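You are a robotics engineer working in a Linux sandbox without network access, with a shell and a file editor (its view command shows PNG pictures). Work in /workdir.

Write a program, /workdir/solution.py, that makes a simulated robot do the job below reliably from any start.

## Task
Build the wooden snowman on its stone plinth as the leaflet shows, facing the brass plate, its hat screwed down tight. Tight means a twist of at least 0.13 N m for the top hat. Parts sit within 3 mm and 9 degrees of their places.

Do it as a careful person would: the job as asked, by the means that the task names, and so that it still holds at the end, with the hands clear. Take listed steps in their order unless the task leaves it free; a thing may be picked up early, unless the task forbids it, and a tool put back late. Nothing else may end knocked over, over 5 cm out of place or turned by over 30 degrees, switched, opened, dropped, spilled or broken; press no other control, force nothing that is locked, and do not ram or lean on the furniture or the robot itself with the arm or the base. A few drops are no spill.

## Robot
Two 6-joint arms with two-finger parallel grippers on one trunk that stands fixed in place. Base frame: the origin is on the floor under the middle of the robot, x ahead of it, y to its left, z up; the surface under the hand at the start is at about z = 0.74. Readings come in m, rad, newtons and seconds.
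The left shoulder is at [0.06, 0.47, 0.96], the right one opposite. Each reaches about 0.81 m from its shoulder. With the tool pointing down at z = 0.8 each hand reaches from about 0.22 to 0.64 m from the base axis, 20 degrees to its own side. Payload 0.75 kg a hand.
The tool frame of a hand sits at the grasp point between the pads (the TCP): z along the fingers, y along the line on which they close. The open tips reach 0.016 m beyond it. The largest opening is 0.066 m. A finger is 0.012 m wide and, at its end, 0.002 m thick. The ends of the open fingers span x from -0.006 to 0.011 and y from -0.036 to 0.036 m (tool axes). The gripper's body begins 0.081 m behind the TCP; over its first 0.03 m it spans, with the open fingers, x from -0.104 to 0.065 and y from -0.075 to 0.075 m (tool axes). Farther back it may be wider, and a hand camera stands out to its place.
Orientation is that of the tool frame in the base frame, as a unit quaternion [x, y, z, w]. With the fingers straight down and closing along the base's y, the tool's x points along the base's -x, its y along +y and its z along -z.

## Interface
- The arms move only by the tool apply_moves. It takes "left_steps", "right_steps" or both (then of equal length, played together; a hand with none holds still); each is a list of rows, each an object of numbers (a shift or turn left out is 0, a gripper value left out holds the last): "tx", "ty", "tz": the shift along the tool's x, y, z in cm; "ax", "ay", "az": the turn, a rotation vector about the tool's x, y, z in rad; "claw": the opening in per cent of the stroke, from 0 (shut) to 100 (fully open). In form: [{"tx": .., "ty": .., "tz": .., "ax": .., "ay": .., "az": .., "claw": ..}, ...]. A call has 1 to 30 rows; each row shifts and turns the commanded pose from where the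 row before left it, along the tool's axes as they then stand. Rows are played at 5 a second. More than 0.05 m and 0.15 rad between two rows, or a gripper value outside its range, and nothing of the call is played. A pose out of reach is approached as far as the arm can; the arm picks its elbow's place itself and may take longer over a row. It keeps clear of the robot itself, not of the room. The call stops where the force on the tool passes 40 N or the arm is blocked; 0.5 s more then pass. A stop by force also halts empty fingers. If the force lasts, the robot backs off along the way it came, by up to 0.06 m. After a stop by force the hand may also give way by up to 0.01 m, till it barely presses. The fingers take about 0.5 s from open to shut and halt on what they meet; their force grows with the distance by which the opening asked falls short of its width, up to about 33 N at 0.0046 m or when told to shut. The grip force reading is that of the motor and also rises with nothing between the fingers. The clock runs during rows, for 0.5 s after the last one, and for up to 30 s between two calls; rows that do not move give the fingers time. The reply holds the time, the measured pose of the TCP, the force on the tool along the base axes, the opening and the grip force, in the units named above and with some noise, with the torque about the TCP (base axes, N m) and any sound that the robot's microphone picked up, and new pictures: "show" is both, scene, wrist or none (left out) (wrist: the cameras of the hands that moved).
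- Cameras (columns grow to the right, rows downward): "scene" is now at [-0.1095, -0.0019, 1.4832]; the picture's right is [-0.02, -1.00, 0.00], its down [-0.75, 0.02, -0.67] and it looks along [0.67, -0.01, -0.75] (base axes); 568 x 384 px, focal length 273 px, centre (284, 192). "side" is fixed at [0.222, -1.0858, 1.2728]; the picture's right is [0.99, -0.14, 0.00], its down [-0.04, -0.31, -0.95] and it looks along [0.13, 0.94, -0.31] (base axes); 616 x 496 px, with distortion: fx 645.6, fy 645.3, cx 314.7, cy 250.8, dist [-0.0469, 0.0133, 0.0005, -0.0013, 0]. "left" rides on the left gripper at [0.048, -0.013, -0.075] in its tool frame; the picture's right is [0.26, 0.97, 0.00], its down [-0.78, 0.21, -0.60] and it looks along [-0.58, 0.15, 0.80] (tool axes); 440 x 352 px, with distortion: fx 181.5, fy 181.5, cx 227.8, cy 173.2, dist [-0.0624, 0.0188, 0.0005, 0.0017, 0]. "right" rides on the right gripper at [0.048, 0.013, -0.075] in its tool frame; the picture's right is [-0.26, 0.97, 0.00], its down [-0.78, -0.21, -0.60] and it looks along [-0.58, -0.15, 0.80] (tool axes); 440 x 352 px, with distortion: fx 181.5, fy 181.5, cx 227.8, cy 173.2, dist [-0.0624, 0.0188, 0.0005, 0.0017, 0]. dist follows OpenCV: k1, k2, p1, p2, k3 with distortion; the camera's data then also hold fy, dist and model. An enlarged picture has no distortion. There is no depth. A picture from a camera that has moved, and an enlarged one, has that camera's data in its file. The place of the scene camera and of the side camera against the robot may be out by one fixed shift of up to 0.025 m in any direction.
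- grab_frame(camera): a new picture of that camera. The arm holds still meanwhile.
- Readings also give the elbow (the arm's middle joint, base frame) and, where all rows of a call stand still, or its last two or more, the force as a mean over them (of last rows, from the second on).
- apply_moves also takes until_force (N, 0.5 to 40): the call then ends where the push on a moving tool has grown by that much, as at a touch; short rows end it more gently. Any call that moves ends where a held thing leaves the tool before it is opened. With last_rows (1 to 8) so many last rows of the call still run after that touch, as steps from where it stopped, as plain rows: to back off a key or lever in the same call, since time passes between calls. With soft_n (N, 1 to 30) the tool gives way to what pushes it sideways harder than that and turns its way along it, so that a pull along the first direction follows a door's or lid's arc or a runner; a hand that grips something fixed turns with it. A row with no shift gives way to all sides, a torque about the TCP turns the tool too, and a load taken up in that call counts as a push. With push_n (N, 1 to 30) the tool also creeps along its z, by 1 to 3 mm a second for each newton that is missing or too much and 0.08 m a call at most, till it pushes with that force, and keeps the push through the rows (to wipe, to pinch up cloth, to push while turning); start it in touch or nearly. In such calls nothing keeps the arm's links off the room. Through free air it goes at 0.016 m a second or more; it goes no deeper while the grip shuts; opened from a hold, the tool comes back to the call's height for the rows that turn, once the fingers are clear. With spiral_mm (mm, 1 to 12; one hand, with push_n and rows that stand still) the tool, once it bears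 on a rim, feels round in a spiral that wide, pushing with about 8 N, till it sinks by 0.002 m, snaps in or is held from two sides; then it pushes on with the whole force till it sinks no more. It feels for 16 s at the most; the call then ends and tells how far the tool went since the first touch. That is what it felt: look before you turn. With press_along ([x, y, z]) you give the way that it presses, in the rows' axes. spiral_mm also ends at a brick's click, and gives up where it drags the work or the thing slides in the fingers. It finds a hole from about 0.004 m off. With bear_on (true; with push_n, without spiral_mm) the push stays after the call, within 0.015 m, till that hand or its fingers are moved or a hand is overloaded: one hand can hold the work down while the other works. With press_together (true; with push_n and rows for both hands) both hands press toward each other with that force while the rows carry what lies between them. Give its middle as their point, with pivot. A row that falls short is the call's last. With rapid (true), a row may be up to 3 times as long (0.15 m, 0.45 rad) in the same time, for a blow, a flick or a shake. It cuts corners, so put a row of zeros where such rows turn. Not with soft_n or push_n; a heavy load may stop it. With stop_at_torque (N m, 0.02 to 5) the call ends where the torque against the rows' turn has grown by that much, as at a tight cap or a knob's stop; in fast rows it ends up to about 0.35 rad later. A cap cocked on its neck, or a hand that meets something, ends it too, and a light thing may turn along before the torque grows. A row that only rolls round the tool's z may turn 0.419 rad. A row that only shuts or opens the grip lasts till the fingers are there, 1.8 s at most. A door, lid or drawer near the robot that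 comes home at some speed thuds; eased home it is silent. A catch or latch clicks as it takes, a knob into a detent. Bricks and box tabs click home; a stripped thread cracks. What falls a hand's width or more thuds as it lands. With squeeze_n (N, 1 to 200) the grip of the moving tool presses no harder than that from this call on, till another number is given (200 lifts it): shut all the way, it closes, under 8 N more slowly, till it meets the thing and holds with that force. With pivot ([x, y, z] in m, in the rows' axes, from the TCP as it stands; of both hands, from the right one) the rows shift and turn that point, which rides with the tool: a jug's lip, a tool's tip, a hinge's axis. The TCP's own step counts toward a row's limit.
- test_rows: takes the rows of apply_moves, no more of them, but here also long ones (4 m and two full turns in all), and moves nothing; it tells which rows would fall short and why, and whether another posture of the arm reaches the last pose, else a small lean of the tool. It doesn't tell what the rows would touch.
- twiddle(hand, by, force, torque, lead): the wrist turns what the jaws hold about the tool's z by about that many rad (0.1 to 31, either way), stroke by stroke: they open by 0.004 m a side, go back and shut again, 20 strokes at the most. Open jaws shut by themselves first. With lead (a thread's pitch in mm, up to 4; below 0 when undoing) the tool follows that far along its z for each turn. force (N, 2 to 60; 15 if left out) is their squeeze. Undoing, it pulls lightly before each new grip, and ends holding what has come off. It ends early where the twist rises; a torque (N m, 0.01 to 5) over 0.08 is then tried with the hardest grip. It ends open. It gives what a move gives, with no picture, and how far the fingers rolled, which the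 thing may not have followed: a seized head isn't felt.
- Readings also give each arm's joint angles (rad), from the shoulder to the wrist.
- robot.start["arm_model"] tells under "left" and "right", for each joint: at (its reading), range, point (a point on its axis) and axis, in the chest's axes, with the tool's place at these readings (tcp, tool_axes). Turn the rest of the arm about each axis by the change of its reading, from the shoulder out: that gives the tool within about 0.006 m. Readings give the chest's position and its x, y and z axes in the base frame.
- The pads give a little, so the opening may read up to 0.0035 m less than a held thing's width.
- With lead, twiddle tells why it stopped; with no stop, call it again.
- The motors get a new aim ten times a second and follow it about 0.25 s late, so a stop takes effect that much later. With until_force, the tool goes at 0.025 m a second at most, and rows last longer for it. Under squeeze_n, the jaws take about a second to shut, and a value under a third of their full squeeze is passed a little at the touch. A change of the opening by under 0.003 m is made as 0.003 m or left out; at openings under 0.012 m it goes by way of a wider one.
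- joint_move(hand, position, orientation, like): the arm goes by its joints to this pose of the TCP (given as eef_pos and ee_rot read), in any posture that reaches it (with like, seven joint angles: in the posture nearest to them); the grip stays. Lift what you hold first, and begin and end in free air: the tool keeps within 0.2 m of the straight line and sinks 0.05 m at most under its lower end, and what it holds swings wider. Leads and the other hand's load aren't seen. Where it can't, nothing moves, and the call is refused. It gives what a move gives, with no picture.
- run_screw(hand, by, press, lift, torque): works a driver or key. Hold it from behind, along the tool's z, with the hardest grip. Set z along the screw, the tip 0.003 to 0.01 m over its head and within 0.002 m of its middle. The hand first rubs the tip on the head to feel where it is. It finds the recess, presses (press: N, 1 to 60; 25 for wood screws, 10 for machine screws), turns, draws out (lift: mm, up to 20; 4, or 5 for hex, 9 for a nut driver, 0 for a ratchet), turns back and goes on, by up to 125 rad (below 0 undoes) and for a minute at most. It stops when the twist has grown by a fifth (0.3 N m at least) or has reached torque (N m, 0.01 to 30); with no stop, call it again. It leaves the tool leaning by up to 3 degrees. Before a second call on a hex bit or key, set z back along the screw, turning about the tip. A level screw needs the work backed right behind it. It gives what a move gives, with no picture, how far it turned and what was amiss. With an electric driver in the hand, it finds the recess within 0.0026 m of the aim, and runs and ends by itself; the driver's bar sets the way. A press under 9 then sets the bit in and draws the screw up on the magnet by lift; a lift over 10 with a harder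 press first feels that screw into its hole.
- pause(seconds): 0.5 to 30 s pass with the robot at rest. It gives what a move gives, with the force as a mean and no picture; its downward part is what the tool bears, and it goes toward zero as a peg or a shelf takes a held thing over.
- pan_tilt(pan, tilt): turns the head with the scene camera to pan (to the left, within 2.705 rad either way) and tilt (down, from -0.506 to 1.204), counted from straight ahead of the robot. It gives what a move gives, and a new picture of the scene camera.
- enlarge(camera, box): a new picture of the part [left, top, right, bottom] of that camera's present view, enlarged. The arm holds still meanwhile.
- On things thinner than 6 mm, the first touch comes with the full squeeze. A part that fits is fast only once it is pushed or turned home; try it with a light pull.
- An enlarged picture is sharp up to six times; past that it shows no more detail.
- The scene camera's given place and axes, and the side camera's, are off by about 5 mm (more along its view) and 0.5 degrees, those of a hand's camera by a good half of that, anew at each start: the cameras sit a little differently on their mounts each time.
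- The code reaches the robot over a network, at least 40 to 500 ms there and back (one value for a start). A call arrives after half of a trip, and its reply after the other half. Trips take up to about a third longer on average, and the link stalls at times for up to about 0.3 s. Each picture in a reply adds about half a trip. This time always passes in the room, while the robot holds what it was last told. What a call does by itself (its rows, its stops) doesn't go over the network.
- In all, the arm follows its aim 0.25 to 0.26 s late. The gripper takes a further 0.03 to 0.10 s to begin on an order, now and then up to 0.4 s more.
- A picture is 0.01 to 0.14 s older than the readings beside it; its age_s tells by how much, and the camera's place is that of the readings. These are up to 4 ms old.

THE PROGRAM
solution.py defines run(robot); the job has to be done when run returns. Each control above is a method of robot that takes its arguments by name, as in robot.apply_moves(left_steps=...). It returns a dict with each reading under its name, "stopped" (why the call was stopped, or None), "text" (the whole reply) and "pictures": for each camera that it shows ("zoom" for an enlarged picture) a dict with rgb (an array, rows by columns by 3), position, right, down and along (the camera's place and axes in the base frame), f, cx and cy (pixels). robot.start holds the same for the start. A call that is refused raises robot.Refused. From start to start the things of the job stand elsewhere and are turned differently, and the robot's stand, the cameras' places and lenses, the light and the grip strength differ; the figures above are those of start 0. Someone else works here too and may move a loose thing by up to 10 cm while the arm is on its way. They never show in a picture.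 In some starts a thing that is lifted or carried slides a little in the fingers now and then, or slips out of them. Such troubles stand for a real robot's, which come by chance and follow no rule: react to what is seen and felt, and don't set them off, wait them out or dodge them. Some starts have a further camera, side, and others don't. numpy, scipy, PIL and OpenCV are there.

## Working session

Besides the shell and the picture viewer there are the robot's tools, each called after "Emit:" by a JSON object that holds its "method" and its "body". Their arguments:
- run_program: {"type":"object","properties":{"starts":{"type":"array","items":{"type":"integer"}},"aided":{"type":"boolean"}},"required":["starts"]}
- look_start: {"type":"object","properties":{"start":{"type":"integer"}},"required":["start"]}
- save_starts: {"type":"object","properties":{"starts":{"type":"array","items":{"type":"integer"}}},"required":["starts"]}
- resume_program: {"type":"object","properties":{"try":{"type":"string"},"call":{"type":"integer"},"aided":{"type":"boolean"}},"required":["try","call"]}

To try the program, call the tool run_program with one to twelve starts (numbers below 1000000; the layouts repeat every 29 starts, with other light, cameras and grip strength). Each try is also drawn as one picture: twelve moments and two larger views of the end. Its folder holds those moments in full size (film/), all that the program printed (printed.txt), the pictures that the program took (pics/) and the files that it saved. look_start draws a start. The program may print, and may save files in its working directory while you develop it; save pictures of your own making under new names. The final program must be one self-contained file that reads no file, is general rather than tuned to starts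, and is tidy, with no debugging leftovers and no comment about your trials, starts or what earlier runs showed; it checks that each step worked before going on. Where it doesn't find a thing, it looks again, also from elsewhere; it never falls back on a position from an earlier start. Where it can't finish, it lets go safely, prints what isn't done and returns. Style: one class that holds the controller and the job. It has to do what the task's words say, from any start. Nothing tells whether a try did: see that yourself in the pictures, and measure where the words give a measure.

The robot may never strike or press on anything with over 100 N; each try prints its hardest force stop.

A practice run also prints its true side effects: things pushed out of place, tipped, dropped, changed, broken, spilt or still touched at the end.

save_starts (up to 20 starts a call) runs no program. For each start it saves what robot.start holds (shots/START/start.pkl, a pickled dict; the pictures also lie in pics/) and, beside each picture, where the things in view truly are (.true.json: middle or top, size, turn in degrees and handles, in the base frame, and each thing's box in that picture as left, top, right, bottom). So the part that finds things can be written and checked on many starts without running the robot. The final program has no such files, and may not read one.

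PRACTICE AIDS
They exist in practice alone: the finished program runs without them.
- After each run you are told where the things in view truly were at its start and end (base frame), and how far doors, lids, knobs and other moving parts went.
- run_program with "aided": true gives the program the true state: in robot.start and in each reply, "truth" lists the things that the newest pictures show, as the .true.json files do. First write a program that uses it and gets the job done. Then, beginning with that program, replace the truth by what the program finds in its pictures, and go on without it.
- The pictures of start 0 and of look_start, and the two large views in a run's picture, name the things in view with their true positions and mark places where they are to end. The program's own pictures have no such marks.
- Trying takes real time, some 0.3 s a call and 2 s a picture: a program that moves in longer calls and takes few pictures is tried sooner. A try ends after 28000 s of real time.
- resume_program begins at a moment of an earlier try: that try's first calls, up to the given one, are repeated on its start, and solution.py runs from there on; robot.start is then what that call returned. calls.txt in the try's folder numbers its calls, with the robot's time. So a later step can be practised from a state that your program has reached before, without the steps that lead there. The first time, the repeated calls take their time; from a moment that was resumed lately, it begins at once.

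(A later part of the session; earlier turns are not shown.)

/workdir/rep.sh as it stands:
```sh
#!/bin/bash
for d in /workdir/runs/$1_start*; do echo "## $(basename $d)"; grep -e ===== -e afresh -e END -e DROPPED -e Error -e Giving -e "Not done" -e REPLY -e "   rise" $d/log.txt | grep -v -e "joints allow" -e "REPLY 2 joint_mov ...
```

```bash
cd /workdir; ./rep.sh 052 | grep -v MEND
```

```text
## 052_start107
large@27 buttoned@71 scarf@135 
head@183 nose@221 left@273 right@327 earmuffs@523 
   !! the plinth is not where it was.
hat@579 
      rise 0.33677030370483574
broom@763 tree@813 
   END 2012.932954788208 994 [] True
   pokes missed: 2
## 052_start108
large@27 
   !! the large ball does not go in.
buttoned@142 scarf@185 head@218 nose@282 left@340 right@403 earmuffs@477 
hat@557 
   !! the fingers do not get around the hat.
      rise 0.40780950324112725
broom@763 tree@819 
   END 2009.6688766479492 1008 [] True
   pokes missed: 6
## 052_start109
large@33 
buttoned@104 scarf@148 
head@204 nose@237 
left@324 
right@484 earmuffs@649 hat@682 
      rise 0.3017338199461509
tree@853 
broom@959 
   END 2561.4018318653107 1277 [] True
   pokes missed: 9
## 052_start110
large@33 buttoned@83 scarf@126 head@163 nose@226 left@284 right@337 
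earmuffs@617 hat@653 
      rise 0.34565209190535157
broom@891 
tree@972 
   END 2050.2285158634186 1109 [] True
   pokes missed: 4
## 052_start111
large@33 buttoned@73 scarf@115 head@154 nose@196 
     REPLY 198 joint_move stops so far: 1, the hardest at 40 N
left@249 right@305 
earmuffs@512 hat@549 
   !! the fingers do not get around the hat.
      rise 0.37402775939681515
broom@754 tree@805 
   END 1831.019457101822 932 [] True
   pokes missed: 1
## 052_start112
large@29 buttoned@77 scarf@121 head@168 nose@206 
left@286 
   !! the buttoned ball is not where it was.
right@381 earmuffs@557 hat@594 
      rise 0.2959713568453635
tree@716 
broom@876 
   END 2605.9935326576233 1382 [] True
   pokes missed: 7
## 052_start113
large@27 buttoned@74 scarf@111 head@146 nose@182 left@236 right@291 earmuffs@434 hat@474 
      rise 0.1719235165763357
      rise 0.17801582850840653
      rise 0.2479386554635411
broom@599 
tree@703 
   !! the right arm was stopped: stopped in row 5 (right hand): the held thing left the tool; the commanded pose is now the measured one.
   !! the left arm is not where it was.
   !! the left arm is not where it was.
   END 2128.002359867096 1050 [] True
   pokes missed: 2
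## 052_start114
large@29 buttoned@74 scarf@116 head@154 nose@197 left@256 
   !! a pose is out of the right arm's reach.
   !! a pose is out of the right arm's reach.
   !! a pose is out of the right arm's reach.
right@372 earmuffs@537 hat@577 
      rise 0.10675955554877913
   !! the left arm was stopped: stopped in row 11 (left hand): the held thing left the tool; the commanded pose is now the measured one.
      rise 0.1295336245888894
      rise 0.09370704241479523
      rise 0.09819286016564617
      rise 0.1002580386422612
      rise 0.18569955338034
      rise 0.15287507058848437
      rise 0.22513613606272026
broom@792 tree@920 
   END 2113.889984369278 1071 [] True
   pokes missed: 1
## 052_start115
large@33 buttoned@74 scarf@121 head@157 nose@198 
   !! the nose is not where it was.
left@271 right@330 earmuffs@505 hat@543 
      rise 0.2792050848778678
tree@659 broom@719 
   END 1836.240165233612 884 [] True
   pokes missed: 1
## 052_start87
large@33 buttoned@75 
scarf@123 head@159 nose@199 
left@318 
right@536 
earmuffs@665 hat@698 
   !! the hat is not where it was.
      rise 0.17688757577625253
      rise 0.5573694919348037
tree@935 broom@1063 
   END 2148.2863450050354 1202 [] True
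   pokes missed: 9
## 052_start92
large@27 buttoned@71 scarf@113 head@151 nose@188 left@244 right@298 earmuffs@407 hat@448 
      rise 0.21116610827856064
broom@555 
tree@643 
   END 1958.670399904251 900 [] True
   pokes missed: 1
## 052_start98
large@29 buttoned@73 
scarf@130 head@184 nose@223 
left@325 right@443 earmuffs@585 hat@628 
      rise 0.1824598731164675
      rise 0.2763139963639248
broom@892 
tree@1014 
   END 2164.64865732193 1117 [] True
   pokes missed: 6
```

```bash
cd /workdir; awk '/===== hat/,/===== broom/' runs/052_start114/log.txt | grep -v "joints off" | cut -c1-220 | head -150
```

```text
===== hat c 577 t 0
  [225 c582] plinth:132/0.66 largeb:31/1.00 hat:37/0.95 [ 0.03 -0.01  0.03 -0.04  0.   -0.08]
inspect hat [ 0.    0.    0.   -0.37 -0.19  0.  ] 4.860463416444374
PLAN hat 0.45822774132312266 left 10.000000000000012 0.0305
  [226 c585] plinth:61/0.59 largeb:13/1.00 hat:47/1.00 [ 0.4   0.11 -0.3  -1.35 -0.95 -0.52]
approach [-0.01  0.11 -0.17  0.25 -0.01 -0.46]
  [227 c587] plinth:40/0.62 hat:57/0.98 [ 0.05 -0.03 -0.21 -0.35 -0.49  0.29]
  [228 c589] plinth:22/0.82 hat:53/0.98 [-0.12 -0.08  0.23  0.08  0.31 -0.99]
  [229 c591] plinth:22/0.86 hat:56/0.95 [-0.08 -0.08  0.06 -0.09  0.38  0.05]
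  [230 c593] plinth:22/0.82 hat:54/0.98 [-0.02 -0.03 -0.   -0.12 -0.15  0.01]
take off 3 [-0.1  -0.14 -0.01] [-0.09  0.4  -0.78]
width 0.0287 0.0305
  [231 c596] hat:84/0.69 [-0.01 -0.03  0.01  0.04  0.03  0.1 ]
in hand [ 0.08 -0.17 -0.19  0.35  0.08  0.35] 0.0287
PLACE 0 9 0.37500000000000006
  [232 c598] block:95/0.94 plinth:92/0.76 largeb:14/1.00 button:10/0.60 head:9/0.67 leftar:37/0.95 hat:48/0.83 [0. 0. 0. 0. 0. 0.]
  [233 c600] block:94/0.93 plinth:101/0.69 largeb:12/1.00 button:13/0.62 leftar:47/0.91 earmuf:11/1.00 hat:48/0.81 [ 0.23  0.1  -0.03 -0.31 -1.47 -0.01]
  [234 c602] plinth:100/0.74 largeb:28/1.00 button:28/0.61 leftar:54/0.93 earmuf:34/0.88 hat:85/0.85 [ 0.12  0.07  0.01 -0.2  -0.06  0.06]
steer 18.5 [-0.45  0.06 -0.17 -0.21 -0.   18.27] [0. 0.] -93.7
  [235 c604] plinth:96/0.73 largeb:25/1.00 button:28/0.61 leftar:53/0.94 earmuf:35/0.86 hat:85/0.86 [ 0.02  0.03  0.1  -0.47  0.56  1.41]
steer 17.5 [-0.27  0.06  0.06 -0.01  0.16 16.99] [0. 0.] -93.7
  [236 c606] plinth:95/0.74 largeb:35/1.00 button:27/0.81 leftar:72/0.92 earmuf:34/0.85 hat:85/0.85 [ 0.02  0.    0.01 -0.1  -0.02  0.16]
steer 14.2 [-0.46  0.    0.16  0.04 -1.19 15.65] [0. 0.] -93.7
  [237 c608] plinth:97/0.74 largeb:22/1.00 button:29/0.66 scarf:12/1.00 head:14/1.00 leftar:33/0.97 earmuf:44/0.86 hat:85/0.85 [-0.01 -0.   -0.01 -0.01  0.04  0.22]
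steer 12.9 [ 0.18 -0.11 -0.33  0.04  1.1  11.39] [0. 0.] -93.7
  [238 c610] plinth:94/0.74 largeb:24/1.00 button:29/0.62 scarf:13/1.00 leftar:47/0.94 earmuf:43/0.81 hat:86/0.83 [ 0.01  0.03 -0.01  0.04 -0.   -0.1 ]
steer 8.6 [0.19 0.06 0.12 0.03 1.02 7.68] [0. 0.] -93.7
      refind hat 27.1 32.3 [-0.72 -0.57  0.36  0.34 -0.87] False
  [239 c613] plinth:90/0.72 largeb:31/1.00 button:30/0.60 leftar:69/0.91 earmuf:43/0.77 hat:92/0.77 [ 0.01 -0.01  0.02 -0.04  0.03  0.08]
steer 3.5 [-0.77  0.29  0.06  0.45  0.43  3.46] [0. 0.] -93.7
  [240 c616] plinth:207/0.69 largeb:30/1.00 button:21/0.71 nose:22/1.00 leftar:118/0.88 righta:69/0.83 earmuf:32/0.97 hat:99/0.86 [ 0.01  0.   -0.    0.09 -0.07  0.03]
left [-0.2   0.04  0.03  0.15  0.1   3.26]
MISFIT hat [-0.2   0.04  0.    0.15  0.1   0.  ]
STROKE 0.6919452021717225 left 0.0 5.497787143782138
  [241 c619] plinth:103/0.79 largeb:16/1.00 button:12/0.75 nose:10/1.00 leftar:53/0.92 righta:10/1.00 earmuf:12/1.00 hat:54/0.87 [ 0.04 -0.11  0.1  -0.06  0.52  0.3 ]
approach [-0.01 -0.13  0.13  0.62  0.34  0.12]
  [242 c621] plinth:98/0.76 largeb:20/0.95 button:13/0.62 nose:10/1.00 leftar:63/0.92 earmuf:15/1.00 hat:78/0.88 [ 0.03  0.03 -0.04 -0.33 -0.16 -0.83]
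  [243 c623] plinth:101/0.80 largeb:20/0.95 button:15/0.67 leftar:64/0.91 earmuf:18/1.00 hat:75/0.84 [-0.   -0.   -0.04  0.27 -0.14  0.12]
take off 1 [-0.07  0.01  0.24] [ 0.42  0.01 -0.09]
width 0.029 0.0305
   twist 0.06800347660863883 0.05400173830431941 1.0595574287564276
   twist 0.052868795773119176 0.052868795773119176 2.119114857512855
   twist 0.059680632814415206 0.056274714293767195 3.1786722862692827
   twist 0.0891335453927621 0.059680632814415206 4.23822971502571
   twist 0.03234815660914734 0.056274714293767195 5.297787143782138
  [244 c633] plinth:100/0.84 largeb:18/0.89 button:15/0.60 leftar:70/0.94 earmuf:19/1.00 hat:80/0.85 [-0.01 -0.07 -0.01  0.06 -0.    0.35]
hat [-0.25  0.21  0.    0.19  0.16  2.91]
take off 0 [-0.25  0.5  -0.07] [ 0.9   0.15 -0.58]
width 0.0293 0.0305
   twist 0.0562822964729207 0.0562822964729207 6.357344572538565
   twist 0.04045022074568096 0.05457554612301994 7.416902001294993
   twist 0.07443811993897949 0.0562822964729207 8.47645943005142
   twist 0.08867792777438742 0.05798146464366795 9.536016858807848
   twist 0.074294653544374 0.059680632814415206 10.595574287564276
  [245 c643] plinth:95/0.81 largeb:19/0.95 button:15/0.80 nose:9/1.00 leftar:71/0.93 earmuf:20/1.00 hat:83/0.87 [-0.01 -0.11 -0.04  0.12 -0.01 -0.69]
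hat [-0.27  0.24  0.    0.2   0.2   2.19]
  [246 c645] plinth:108/0.84 largeb:21/0.95 button:14/0.57 scarf:9/0.89 leftar:67/0.91 earmuf:19/1.00 hat:77/0.88 [-0.01 -0.07  0.05 -0.17  0.01 -0.33]
  [247 c647] plinth:105/0.85 largeb:21/0.95 button:16/0.69 head:10/0.80 leftar:68/0.96 earmuf:20/0.95 hat:82/0.89 [-0.02  0.03 -0.08  0.06 -0.05  0.05]
take off 2 [0.02 0.11 0.31] [-0.95 -0.05 -0.49]
width 0.029 0.0305
   twist 0.07038170501012425 0.06384205471152701 11.655131716320703
   twist 0.08912878588732001 0.06800347660863883 12.71468914507713
   twist 0.06392316146943668 0.06596331903903775 13.774246573833558
   twist 0.09731826994923354 0.06800347660863883 14.833804002589986
   twist 0.022160861640847136 0.06596331903903775 15.893361431346413
  [248 c657] plinth:99/0.90 largeb:22/0.91 button:13/0.69 leftar:67/0.94 earmuf:21/1.00 hat:78/0.90 [ 0.01  0.05 -0.05  0.06  0.   -0.15]
hat [-0.25  0.3   0.    0.18  0.27  1.56]
  [249 c659] plinth:101/0.86 largeb:24/0.92 button:19/0.68 leftar:70/0.90 earmuf:19/1.00 hat:77/0.87 [ 0.02  0.04  0.03  0.06  0.01 -0.24]
  [250 c661] plinth:100/0.80 largeb:16/0.94 button:17/0.65 leftar:69/0.96 earmuf:21/1.00 hat:81/0.85 [-0.02 -0.02  0.06 -0.2  -0.05  0.28]
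  [251 c663] plinth:104/0.85 largeb:17/0.94 button:18/0.61 leftar:65/0.92 earmuf:20/1.00 hat:80/0.86 [-0.01 -0.   -0.01  0.06  0.04 -0.05]
  [252 c665] plinth:103/0.85 largeb:20/0.95 button:14/0.64 leftar:66/0.94 earmuf:21/1.00 hat:80/0.86 [ 0.01 -0.01  0.02  0.    0.03 -0.06]
take off 3 [-0.15 -0.04  0.3 ] [-0.64 -0.93  0.92]
width 0.029 0.0305
   twist 0.07971776403284007 0.06800347660863883 16.95291886010284
   twist 0.0488567730575671 0.06596331903903775 18.01247628885927
   twist 0.07724422674731175 0.06800347660863883 19.072033717615696
   twist 0.09061863098730255 0.06919259080938153 20.131591146372124
   twist 0.08839198248399008 0.07038170501012425 21.19114857512855
  [253 c675] plinth:103/0.87 largeb:20/0.90 button:17/0.65 leftar:66/0.94 earmuf:18/1.00 hat:78/0.88 [-0.    0.01  0.    0.03  0.02 -0.06]
hat [-0.14  0.35  0.    0.18  0.36  0.81]
  [254 c677] plinth:107/0.81 largeb:20/0.95 button:17/0.71 leftar:66/0.92 earmuf:20/0.95 hat:80/0.86 [ 0.04  0.05  0.    0.04  0.12 -0.1 ]
  [255 c679] plinth:103/0.83 largeb:16/0.94 button:16/0.56 leftar:66/0.92 earmuf:20/1.00 hat:82/0.89 [-0.03  0.   -0.1  -0.01 -0.16 -0.07]
take off 2 [-0.12  0.05 -0.39] [ 0.42 -0.56 -0.33]
width 0.029 0.0305
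   twist 0.06946792041067963 0.06992481271040193 22.25070600388498
   twist 0.07291344297554916 0.07038170501012425 23.310263432641406
   twist 0.0031505671604830365 0.06992481271040193 24.369820861397834
   twist 0.15181087861099254 0.07038170501012425 25.42937829015426
   twist 0.17840712954161583 0.07164757399283671 26.48893571891069
   rise 0.10675955554877913
  [256 c691] plinth:102/0.79 largeb:20/0.95 button:14/0.64 leftar:68/0.96 earmuf:21/0.95 hat:76/0.84 [-0.   -0.02  0.05  0.    0.03 -0.05]
hat [-0.07  0.36  0.    0.18  0.41  0.14]
  [257 c693] plinth:101/0.88 largeb:19/1.00 button:17/0.65 leftar:64/0.92 earmuf:21/0.90 hat:80/0.89 [ 0.01 -0.03 -0.01  0.03 -0.1  -0.  ]
  [258 c695] plinth:100/0.81 largeb:21/0.95 button:16/0.56 leftar:66/0.92 earmuf:21/0.90 hat:80/0.90 [-0.02  0.    0.01 -0.02  0.13  0.13]
take off 2 [ 0.14  0.13 -0.1 ] [ 0.59 -0.7  -0.65]
width 0.0296 0.0305
   twist 0.14285859439215343 0.07291344297554916 27.548493147667116
  REPLY 698 apply_moves left joints allow a turn about the tool's z of: [3.491, -2.443] | stopped in row 11 (left hand): the held thing left the tool; the commanded pose is now the measured one
Starting afresh: the left arm was stopped: stopped in row 11 (left hand): the held thing left the tool; the commanded pose is now the measured one.

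  [259 c711] block:305/0.99 leafle:217/0.97 plinth:337/0.11 [ 0.   -0.   -0.02  0.   -0.04  0.02]
  [260 c711] block:305/0.99 leafle:218/0.98 [ 0.   -0.   -0.02  0.   -0.04  0.02]
seek plinth [0.95]
MISFIT hat [-0.02  0.37  0.    0.18  0.42  0.  ]
STROKE 0.9279103374130118 left 0.0 5.497787143782138
  [261 c714] block:44/0.98 plinth:121/0.91 largeb:18/1.00 button:16/0.88 nose:10/1.00 leftar:48/0.90 righta:19/0.79 earmuf:13/0.92 hat:51/0.76 [ 0.   -0.   -0.02  0.   -0.04  0.02]
approach [ 0.07 -0.25 -0.14  1.59 -1.8  -0.13]
  [262 c716] block:38/1.00 plinth:117/0.87 largeb:24/0.96 button:20/0.70 scarf:10/1.00 head:11/0.82 leftar:54/0.87 earmuf:14/0.93 hat:70/0.89 [ 0.08  0.37  0.01 -1.56  0.39  0.17]
  [263 c718] block:40/1.00 plinth:112/0.85 largeb:24/0.96 button:23/0.87 scarf:14/0.93 head:13/0.85 leftar:61/0.92 earmuf:17/1.00 hat:76/0.92 [-0.03  0.01  0.04 -0.11 -0.17 -0.27]
  [264 c720] block:37/1.00 plinth:114/0.89 largeb:21/0.95 button:26/0.81 scarf:15/0.87 head:12/0.75 leftar:65/0.89 earmuf:15/1.00 hat:75/0.89 [-0.    0.02 -0.04  0.23 -0.04  0.15]
take off 2 [ 0.09 -0.06  0.15] [-0.11 -0.44  0.74]
width 0.0293 0.0305
   twist 0.12210485541976003 0.08 28.608050576423544
   twist 0.1553436732383426 0.08 29.66760800517997
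   twist 0.16360260142548436 0.08 30.7271654339364
   twist 0.2095336245888894 0.08 31.786722862692827
   rise 0.1295336245888894
  [265 c731] block:35/1.00 plinth:106/0.92 largeb:24/0.96 button:21/0.71 scarf:15/0.87 head:13/0.77 leftar:63/0.92 earmuf:18/0.94 hat:80/0.89 [-0.01 -0.02 -0.02 -0.13  0.03  0.03]
hat [-0.07  0.34  0.    0.13  0.53  0.17]
  [266 c733] block:35/0.97 plinth:103/0.88 largeb:22/0.95 button:26/0.81 scarf:16/0.81 head:11/0.91 leftar:65/0.88 earmuf:17/1.00 hat:83/0.92 [ 0.    0.01 -0.04 -0.03 -0.19  0.01]
take off 1 [-0.01  0.09 -0.04] [ 0.08 -0.3  -0.74]
width 0.0293 0.0305
   twist 0.17247831804645988 0.08 32.846280291449254
   rise 0.09370704241479523
  [267 c740] block:31/1.00 plinth:102/0.89 largeb:25/0.96 button:27/0.74 scarf:11/0.91 head:14/0.86 leftar:57/0.86 earmuf:17/1.00 hat:81/0.90 [ 0.    0.02 -0.02 -0.12 -0.04 -0.09]
hat [-0.09  0.36  0.    0.13  0.56  0.07]
  [268 c742] block:40/1.00 plinth:110/0.87 largeb:23/1.00 button:27/0.78 scarf:13/0.92 head:14/0.86 leftar:59/0.93 earmuf:15/1.00 hat:79/0.91 [-0.03 -0.03  0.01 -0.07  0.24  0.14]
  [269 c744] block:32/1.00 plinth:110/0.85 largeb:23/1.00 button:28/0.75 scarf:13/0.85 head:12/0.75 leftar:61/0.85 earmuf:18/0.94 hat:80/0.91 [ 0.02  0.01  0.03  0.08 -0.1  -0.08]
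take off 2 [0.17 0.01 0.08] [ 0.2  -0.83 -0.79]
width 0.029 0.0305
   twist 0.17819286016564617 0.08 33.90583772020568
   rise 0.09819286016564617
  [270 c751] block:29/0.97 plinth:96/0.90 largeb:25/1.00 button:22/0.73 scarf:15/0.87 head:14/0.79 leftar:61/0.87 earmuf:18/0.94 hat:79/0.89 [ 0.01  0.   -0.02 -0.03  0.01  0.02]
hat [-0.11  0.39  0.    0.11  0.61  0.13]
  [271 c753] block:41/1.00 plinth:108/0.86 largeb:24/1.00 button:23/0.87 scarf:13/0.92 head:14/0.79 leftar:56/0.88 earmuf:15/1.00 hat:78/0.91 [ 0.03  0.02 -0.01 -0.06  0.   -0.18]
  [272 c755] block:29/1.00 plinth:105/0.91 largeb:27/1.00 button:23/0.61 scarf:14/0.86 head:12/0.75 leftar:57/0.89 earmuf:15/0.93 hat:78/0.88 [ 0.    0.03 -0.01  0.02 -0.02 -0.09]
  [273 c757] block:32/1.00 plinth:101/0.87 largeb:27/0.93 button:25/0.80 scarf:14/0.86 head:13/0.77 leftar:62/0.87 earmuf:16/0.94 hat:79/0.91 [-0.02 -0.04 -0.01 -0.16  0.06  0.26]
take off 3 [ 0.01  0.16 -0.04] [ 0.71 -0.24 -0.55]
width 0.0293 0.0305
   twist 0.13745499034246123 0.08 34.96539514896211
   twist 0.1802580386422612 0.08 36.02495257771854
   rise 0.1002580386422612
  [274 c765] block:38/1.00 plinth:106/0.88 largeb:23/0.96 button:26/0.77 scarf:14/0.86 head:15/0.87 leftar:63/0.90 earmuf:19/0.89 hat:84/0.89 [ 0.01  0.01  0.01  0.14 -0.07  0.02]
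hat [-0.09  0.37  0.    0.09  0.65  0.05]
  [275 c767] block:30/1.00 plinth:102/0.93 largeb:24/1.00 button:25/0.72 scarf:14/0.86 head:13/0.85 leftar:62/0.94 earmuf:17/1.00 hat:80/0.88 [ 0.02  0.01 -0.01  0.08  0.12  0.11]
  [276 c769] block:36/1.00 plinth:110/0.92 largeb:24/0.92 button:23/0.70 scarf:14/0.86 head:13/0.77 leftar:57/0.95 earmuf:17/0.88 hat:78/0.90 [-0.01  0.   -0.01 -0.17 -0.08  0.01]
  [277 c771] block:37/1.00 plinth:109/0.91 largeb:23/0.96 button:22/0.73 scarf:15/0.87 head:12/0.83 leftar:64/0.89 earmuf:18/0.94 hat:77/0.92 [ 0.01 -0.02  0.02 -0.03  0.09 -0.  ]
take off 3 [ 0.01 -0.1   0.23] [0.24 0.44 0.77]
width 0.0293 0.0305
   twist 0.26569955338034 0.08 37.084510006474964
```

```bash
cd /workdir; for s in 109 112; do echo "## $s"; grep -e "=====" -e "MISFIT .* arm" -e "MISFIT butt" -e "^inspect .* arm" -e CENTRE -e "^left" -e PLAN -e PLACE runs/052_start$s/log.txt | cut -c1-160 | awk '/===== left arm/{p=1} p' | head -90; done
```

```text
## 109
===== left arm c 324 t 0
inspect left arm [ 0.1  -0.42  0.   -0.15  0.05  0.13] 2.2401838934601894
PLAN left arm 7.704403431454826 right 30.000000000000004 0.014
PLACE 3 4 7.776097156409222
left [ 0.19  0.09  0.14  0.01 -0.02  0.83]
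inspect left arm [-0.07 -0.02  0.89  0.09  0.09 -0.01] 1.284747667999624
PLAN left arm 1.9834295384160248 left 59.99999999999999 0.014
PLACE 0 0 0.8821668134389772
CENTRE 0.4367178873909355
left [ 0.94  3.14  2.21 -0.35  0.08  0.84]
MISFIT left arm [ 1.05  3.16  2.11 -0.69  0.33  0.72]
===== right arm c 484 t 0
inspect right arm [ 0.    0.02 -0.12 -0.2  -0.11 -0.01] 2.8467836101614195
PLAN right arm 0.031540666074383945 right 19.999999999999993 0.014
PLACE 0 0 0.033101333707455535
CENTRE 0.060871402119684656
left [-3.18 -3.48  0.37  0.37 -0.35  0.08]
MISFIT right arm [-2.87 -3.26  0.32  0.65 -0.51  0.25]
inspect left arm [ 0.3  -0.16  6.38  0.09  0.3   0.22] 1.8312434682851628
inspect right arm [ 0.63 -0.11 -1.32 -0.03 -0.14  0.32] 0.9438934293438139
MISFIT left arm [ 0.92  3.58 10.43 -0.76  0.03  0.98]
MISFIT right arm [-2.06 -3.52 -1.15  0.6  -0.49  0.8 ]
===== left arm c 560 t 0
MISFIT left arm [ 0.92  3.58 10.43 -0.76  0.03  0.98]
CENTRE 0.556126119686099
left [ 1.38  3.12  2.11 -0.36  0.15  0.77]
MISFIT left arm [ 1.37  3.34  2.41 -0.59  0.05  0.86]
inspect left arm [ 0.22 -0.03  3.29 -0.02  0.    0.08] 1.573698443195475
inspect right arm [ 0.25 -0.02 -2.3   0.01 -0.1  -0.1 ] 0.9474952780431873
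MISFIT left arm [ 1.53  3.27  5.84 -0.65  0.11  0.81]
MISFIT right arm [-2.05 -3.53 -3.67  0.59 -0.39  0.83]
===== left arm c 589 t 0
MISFIT left arm [ 1.53  3.27  5.84 -0.65  0.11  0.81]
CENTRE -1.864710223949885
left [-2.89  3.13 -1.28 -0.38 -0.34  1.59]
MISFIT left arm [-3.01  3.33 -0.78 -0.7  -0.44  1.69]
inspect left arm [ 0.25  0.07  1.24  0.06 -0.06  0.12] 1.2630364840018375
inspect right arm [ 0.48 -0.15 -5.72 -0.07 -0.23 -0.02] 0.9210276686348284
MISFIT left arm [-2.98  3.33  0.72 -0.7  -0.49  1.65]
MISFIT right arm [-1.52 -3.75 -9.49  0.59 -0.6   0.87]
===== right arm c 618 t 0
MISFIT right arm [-1.52 -3.75 -9.49  0.59 -0.6   0.87]
CENTRE 1.936189266513509
left [-1.95 -3.19 -2.    0.3  -0.21  0.85]
MISFIT right arm [-0.   -3.12 -1.39  0.77 -0.72  1.04]
inspect left arm [-0.67  0.29  3.24  0.14  0.19  0.06] 1.3563940283576479
inspect right arm [-0.41 -0.33 -0.45 -0.14 -0.07  0.01] 0.985738431358997
MISFIT left arm [-4.67  3.54  4.4  -0.66 -0.01  1.84]
MISFIT right arm [ 0.03 -3.26 -1.54  0.74 -0.73  0.89]
===== earmuffs c 649 t 0
PLAN earmuffs 4.9172398693560755 right 59.99999999999999 0.022
PLACE 0 12 1.799987053342614
left [-0.03  0.15  0.36 -0.    0.02  0.59]
===== hat c 682 t 0
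PLAN hat 0.8302330307941372 left 19.999999999999993 0.0305
PLACE 0 18 0.48155485393166403
left [-0.01  0.    0.33  0.    0.02  3.  ]
===== tree c 853 t 0
PLAN tree 1.039727962266423 right 50.00000000000001 0.0232
PLACE 0 0 0.8724967361151977
left [-0.03  0.04 -0.22  0.01 -0.    0.99]
===== broom c 959 t 0
PLAN broom 0.24536410924784832 right 50.00000000000001 0.0058
PLACE 0 11 0.22163519588785519
left [-0.19 -0.17 -0.16 -0.    0.    0.18]
inspect left arm [-0.88 -0.26  6.13  0.16  0.44  0.01] 1.7441681400140334
inspect right arm [-0.05 -1.92 -8.55  0.26  0.14  0.08] 1.0667692147450136
MISFIT left arm [-3.84  3.63 11.65 -0.66 -0.05  1.42]
MISFIT right arm [-0.03 -2.6  -9.59 -0.41 -1.22  1.82]
===== left arm c 1033 t 0
MISFIT left arm [-3.84  3.63 11.65 -0.66 -0.05  1.42]
CENTRE 1.9294121284010404
left [ 0.68  3.39  2.   -0.34  0.08  1.02]
MISFIT left arm [-0.3   3.43  3.11 -0.55  0.28  1.15]
===== right arm c 1056 t 0
MISFIT right arm [-0.46 -2.39 -9.8  -0.49 -1.01  1.74]
CENTRE 2.207844475850067
left [-1.86 -3.49 -5.52  0.25 -0.21  2.46]
MISFIT right arm [-0.18 -3.41 -5.41  0.57 -0.68  2.54]
CENTRE 1.71553950529625
left [-1.81 -3.22 -2.73  0.32 -0.21  1.13]
MISFIT right arm [-0.14 -3.29 -2.62  0.66 -0.64  1.22]
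inspect left arm [-0.23  0.29  8.17  0.09  0.03  0.16] 1.8753975248409618
inspect right arm [-0.25 -0.37 -2.35 -0.09 -0.1  -0.17] 1.0643442722178207
MISFIT left arm [-0.28  3.52 11.45 -0.62  0.22  1.25]
MISFIT right arm [-0.1  -3.54 -4.83  0.62 -0.65  1.06]
===== left arm c 1102 t 0
MISFIT left arm [-0.28  3.52 11.45 -0.62  0.22  1.25]
CENTRE 1.786483853181374
left [ 0.79  3.28  2.06 -0.38  0.11  0.94]
## 112
===== left arm c 286 t 0
inspect left arm [-0.05 -0.15 -0.22  0.54 -0.23  0.01] 2.3588535102472505
PLAN left arm 4.311627348953995 left 59.99999999999999 0.014
PLACE 0 0 0.45231462525328103
PLACE 0 0 0.4264739079703947
CENTRE 1.0727862880170511
left [ 3.61  3.    2.19 -0.35  0.42 -0.43]
MISFIT left arm [ 2.4   2.64  3.36 -0.25 -0.15  0.76]
===== right arm c 381 t 0
inspect right arm [-0.03 -0.08 -0.29  0.62  0.13  0.  ] 1.8814683902323392
PLAN right arm 0.26731710362482475 right 40.000000000000014 0.014
PLACE 0 0 0.0703832731820863
CENTRE -1.8193418601255535
left [ 1.   -2.95 -2.38  0.35  0.09  0.93]
MISFIT right arm [ 0.75 -3.56 -2.85  0.74 -0.08  1.21]
inspect left arm [-0.45  0.28 -5.7   0.19  0.1   0.39] 1.0887260927093187
inspect right arm [-0.78  0.21 -0.84 -0.07 -0.2  -0.11] 1.0637335298540727
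MISFIT left arm [ 2.99  3.59 -5.12 -0.94  0.19  0.49]
MISFIT right arm [ 0.01 -3.22 -3.66  0.81  0.03  0.84]
===== left arm c 463 t 0
MISFIT left arm [ 2.99  3.59 -5.12 -0.94  0.19  0.49]
CENTRE -0.2640596724943434
left [-3.12  3.42 -1.49 -0.29 -0.29  1.25]
MISFIT left arm [-2.89  3.07 -0.89 -0.83 -0.34  1.57]
inspect left arm [ 0.84  0.24  6.72  0.08 -0.07 -0.23] 0.9814502639391061
inspect right arm [ 0.43 -0.15 -3.16 -0.15 -0.31  0.16] 0.9968153738461782
MISFIT left arm [-2.2   3.36  6.04 -0.87 -0.31  1.12]
MISFIT right arm [ 1.27 -3.19 -7.85  0.74 -0.2   0.94]
===== left arm c 501 t 0
MISFIT left arm [-2.2   3.36  6.04 -0.87 -0.31  1.12]
CENTRE -0.03694100880148292
left [-2.62  3.53 -1.99 -0.36 -0.28  0.86]
MISFIT left arm [-2.46  3.25 -1.13 -0.86 -0.32  1.04]
===== right arm c 522 t 0
MISFIT right arm [ 1.32 -3.08 -8.16  0.7  -0.2   0.96]
CENTRE 0.15484116331163533
left [-1.53 -3.11 -0.34  0.32 -0.16  0.35]
MISFIT right arm [-2.68 -3.43 -1.96  0.79  0.1   0.55]
inspect left arm [ 1.18  0.15 -1.31  0.08 -0.1  -0.44] 1.0172125197097994
inspect right arm [-0.72  0.19 -1.21 -0.03 -0.    0.19] 1.0592651722034934
MISFIT left arm [ 1.48  3.43 -4.03 -0.88 -0.8   0.62]
MISFIT right arm [-4.11 -3.23 -3.76  0.77  0.3   0.68]
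===== earmuffs c 557 t 0
PLAN earmuffs 2.5149682395262225 right 50.00000000000001 0.02
PLACE 0 12 0.6684036357930984
left [-0.01  0.1  -0.16 -0.02 -0.06  0.76]
===== hat c 594 t 0
PLAN hat 0.4648230072626784 left 10.000000000000012 0.0305
PLACE 0 8 0.38586857380432404
left [-0.17  0.32  0.1   0.03  0.15  3.18]
===== tree c 716 t 0
PLAN tree 3.711914105280566 right 59.99999999999999 0.0324
PLACE 5 11 7.367738236674084
left [-0.02  0.27 -0.03  0.01  0.01  0.86]
PLAN tree 1.8531417634901783 left 59.99999999999999 0.0324
PLACE 0 3 0.7058825982151922
left [ 0.33  0.04  0.16 -0.   -0.03  0.93]
===== broom c 876 t 0
PLAN broom 0.19513693686272354 right 50.00000000000001 0.0058
PLACE 0 15 0.17088472679072544
left [-0.11  0.17  0.1   0.    0.   -0.16]
inspect left arm [ 0.1  -0.03 -7.46  0.13  0.22  0.24] 0.9742711624462649
inspect right arm [ 0.13  0.22 -7.2  -0.11 -0.17  0.15] 0.9639508113810844
MISFIT left arm [  0.7    3.78 -13.13  -0.58  -0.79   0.51]
MISFIT right arm [ -3.74  -3.98 -12.06   0.6    0.46   0.73]
===== left arm c 1042 t 0
MISFIT left arm [  0.7    3.78 -13.13  -0.58  -0.79   0.51]
CENTRE -3.221719419908565
left [-1.88  3.01 -1.43 -0.36 -0.23  1.23]
MISFIT left arm [ 0.82  3.04 -2.31 -0.63 -0.83  1.42]
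===== right arm c 1069 t 0
MISFIT right arm [ -3.41  -3.74 -12.62   0.7    0.39   0.75]
CENTRE -3.206209636385613
left [ 0.25 -3.32  8.1   0.27  0.13  1.1 ]
MISFIT right arm [-1.67 -3.44  6.63  0.57  0.52  1.21]
CENTRE -2.619976554024304
left [ 1.28 -3.09 -2.01  0.32  0.13  0.76]
MISFIT right arm [-1.02 -3.44 -3.64  0.64  0.57  0.89]
inspect left arm [ 0.71  0.73  8.85  0.23 -0.11 -0.08] 1.0049164536124828
inspect right arm [-0.09 -0.4  11.28 -0.01 -0.04 -0.33] 1.0726349951407983
MISFIT left arm [ 1.62  3.29  6.28 -0.65 -0.82  1.12]
MISFIT right arm [-1.52 -3.5   7.46  0.59  0.58  0.63]
===== left arm c 1126 t 0
MISFIT left arm [ 1.62  3.29  6.28 -0.65 -0.82  1.12]
CENTRE -3.1364691816343853
left [-3.05  3.12 -2.03 -0.38 -0.36  1.3 ]
MISFIT left arm [-0.34  3.31 -3.08 -0.61 -1.01  1.53]
===== right arm c 1153 t 0
MISFIT right arm [-1.52 -3.09  7.25  0.77  0.54  0.65]
CENTRE -3.1726387882081566
```

```bash
cd /workdir; for d in runs/052_start* runs/050_start* runs/049_start*; do echo -n "$(basename $d) $(grep STROKE $d/log.txt | head -1 | awk '{printf "%s %.0f",$3,$4}'): "; grep -e "   twist" -e "   rise" $d/log.txt | awk '/twist/{if($4>19)printf "%.2f ",$2; idle=$3; s=$4} /rise/{printf "[R%.2f i%.2f @%.0f] ",$2,idle,s}'; echo; done; cat tw.sh; sed -n 690,700p runs/052_start114/calls.txt | cut -c1-200
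```

```text
052_start107 left 10: 0.04 -0.00 0.02 0.03 0.04 -0.01 0.30 [R0.34 i0.02 @26] 
052_start108 left 10: 0.05 0.03 0.07 0.07 0.02 -0.00 0.34 [R0.41 i0.03 @26] 
052_start109 left 15: -0.04 -0.00 -0.07 0.04 -0.04 0.04 0.16 [R0.30 i0.00 @26] 
052_start110 left 20: -0.01 -0.06 -0.02 -0.07 -0.06 -0.03 0.08 -0.02 -0.07 -0.03 0.03 0.19 [R0.35 i0.00 @26] 
052_start111 right 10: 0.04 0.04 0.04 0.04 0.02 0.03 0.35 [R0.37 i0.04 @26] 
052_start112 left 0: 0.05 0.06 0.05 0.03 0.05 0.04 0.10 0.18 [R0.30 i0.05 @26] 
052_start113 left 0: 0.12 0.03 0.10 0.08 0.07 0.07 0.18 [R0.17 i0.07 @25] 0.25 [R0.18 i0.07 @26] 0.32 [R0.25 i0.07 @28] 
052_start114 left 0: 0.08 0.09 0.09 0.07 0.07 0.00 0.15 0.18 [R0.11 i0.07 @26] 0.14 0.12 0.16 0.16 0.21 [R0.13 i0.08 @32] 0.17 [R0.09 i0.08 @33] 0.18 [R0.10 i0.08 @34] 0.14 0.18 [R0.10 i0.08 @36] 0.27 [R0.19 i0.08 @37] 0.23 [R0.15 i0.08 @38] 0.31 [R0.23 i0.08 @39] 
052_start115 left 0: 0.04 0.02 -0.00 0.04 0.01 0.06 0.20 [R0.28 i0.04 @25] 
052_start87 left 10: 0.04 0.02 0.08 0.02 -0.01 -0.01 0.03 0.11 [R0.18 i0.01 @25] 0.28 [R0.56 i0.01 @26] 
052_start92 left 0: 0.08 0.04 0.07 0.06 0.07 0.03 0.19 [R0.21 i0.06 @25] 
052_start98 left 20: -0.01 -0.08 0.01 -0.13 -0.02 -0.06 -0.09 -0.06 -0.03 0.18 [R0.18 i0.00 @25] 0.28 [R0.28 i0.00 @26] 
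050_start101 left 0: 0.04 0.08 0.04 0.03 0.04 0.03 0.14 [R0.13 i0.04 @25] 0.30 [R0.53 i0.05 @26] 
050_start103 left 5: 0.05 0.02 -0.01 0.04 0.01 0.05 0.05 0.10 0.36 [R0.39 i0.04 @26] 
050_start104 left 15: -0.03 -0.03 -0.02 0.01 -0.05 0.04 0.24 [R0.34 i0.00 @26] 
050_start106 left 0: 0.07 0.04 0.06 0.03 0.10 0.02 0.16 [R0.16 i0.06 @25] 0.31 [R0.24 i0.06 @26] 
050_start87 left 10: -0.04 -0.00 0.02 -0.00 -0.02 0.02 0.07 0.22 [R0.28 i0.01 @27] 
050_start88 right 0: 0.05 0.05 0.05 0.05 0.02 0.06 0.20 [R0.26 i0.05 @25] 
050_start90 left 0: -0.00 0.07 0.04 0.04 0.08 0.05 0.11 0.31 [R0.26 i0.05 @26] 
050_start92 : 
050_start94 left 10: 0.01 0.01 0.04 0.00 -0.01 0.03 0.12 [R0.19 i0.01 @26] 0.30 [R0.36 i0.01 @27] 
050_start96 left 0: 0.06 0.09 0.04 0.05 0.04 0.05 0.23 [R0.22 i0.07 @25] 
050_start98 : 
050_start99 left 0: 0.04 0.02 0.00 0.07 0.02 0.09 0.24 [R0.31 i0.03 @25] 
049_start59 right 0: 0.07 0.04 0.02 0.05 0.04 0.05 0.15 [R0.11 i0.05 @25] 0.28 [R0.31 i0.05 @26] 
049_start60 left 0: 0.05 0.05 0.05 0.02 0.03 0.06 0.24 [R0.26 i0.05 @25] 
049_start62 right 0: 0.07 0.12 0.06 0.04 0.07 0.09 0.14 0.30 [R0.35 i0.06 @26] 
049_start63 left 0: 0.01 0.06 0.08 0.03 0.12 0.05 0.16 [R0.13 i0.05 @25] 0.25 [R0.39 i0.05 @26] 
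049_start65 left 10: -0.01 0.00 0.02 0.03 0.05 0.02 0.27 [R0.45 i0.01 @26] 
049_start66 left 15: 0.03 -0.03 -0.04 -0.04 -0.01 -0.05 -0.02 -0.08 -0.04 0.12 [R0.25 i0.00 @25] 
049_start67 left 0: 0.07 0.09 0.04 0.10 0.08 0.10 0.26 [R0.29 i0.08 @25] 
049_start69 : 
049_start70 left 0: 0.06 0.04 0.04 0.03 0.01 0.07 0.15 [R0.10 i0.05 @25] 0.20 [R0.30 i0.05 @26] 
049_start71 right 0: 0.03 0.09 0.02 0.02 0.05 0.07 0.10 0.29 [R0.44 i0.05 @26] 
049_start72 left 0: 0.07 0.04 0.07 0.02 0.07 0.10 0.17 [R0.21 i0.05 @25] 
049_start73 left 15: 0.06 -0.02 0.05 -0.00 0.02 0.03 -0.05 -0.03 0.08 0.11 [R0.41 i0.00 @25] 
#!/bin/bash
for d in "$@"; do echo "## $d"; grep -e STROKE -e '   twist' -e '^hat ' -e '   rise' -e afresh $d/log.txt | awk '/STROKE/{f=1; print; next} !f{next} /twist/{printf "%.2f ",$2; next} /rise/{printf "RISE %.2f ",$2; next} /^hat/{gsub(/[\[\]]/," "); print "| h",$7, "tilt",$2,$3; next} {print}'; done
690 1236.0 s apply_moves
691 1236.1 s enlarge
692 1237.5 s apply_moves
693 1237.6 s enlarge
694 1239.0 s apply_moves
695 1239.1 s enlarge
696 1240.9 s apply_moves
697 1243.7 s apply_moves
698 1247.7 s apply_moves
699 1248.8 s apply_moves
700 1251.0 s apply_moves
```

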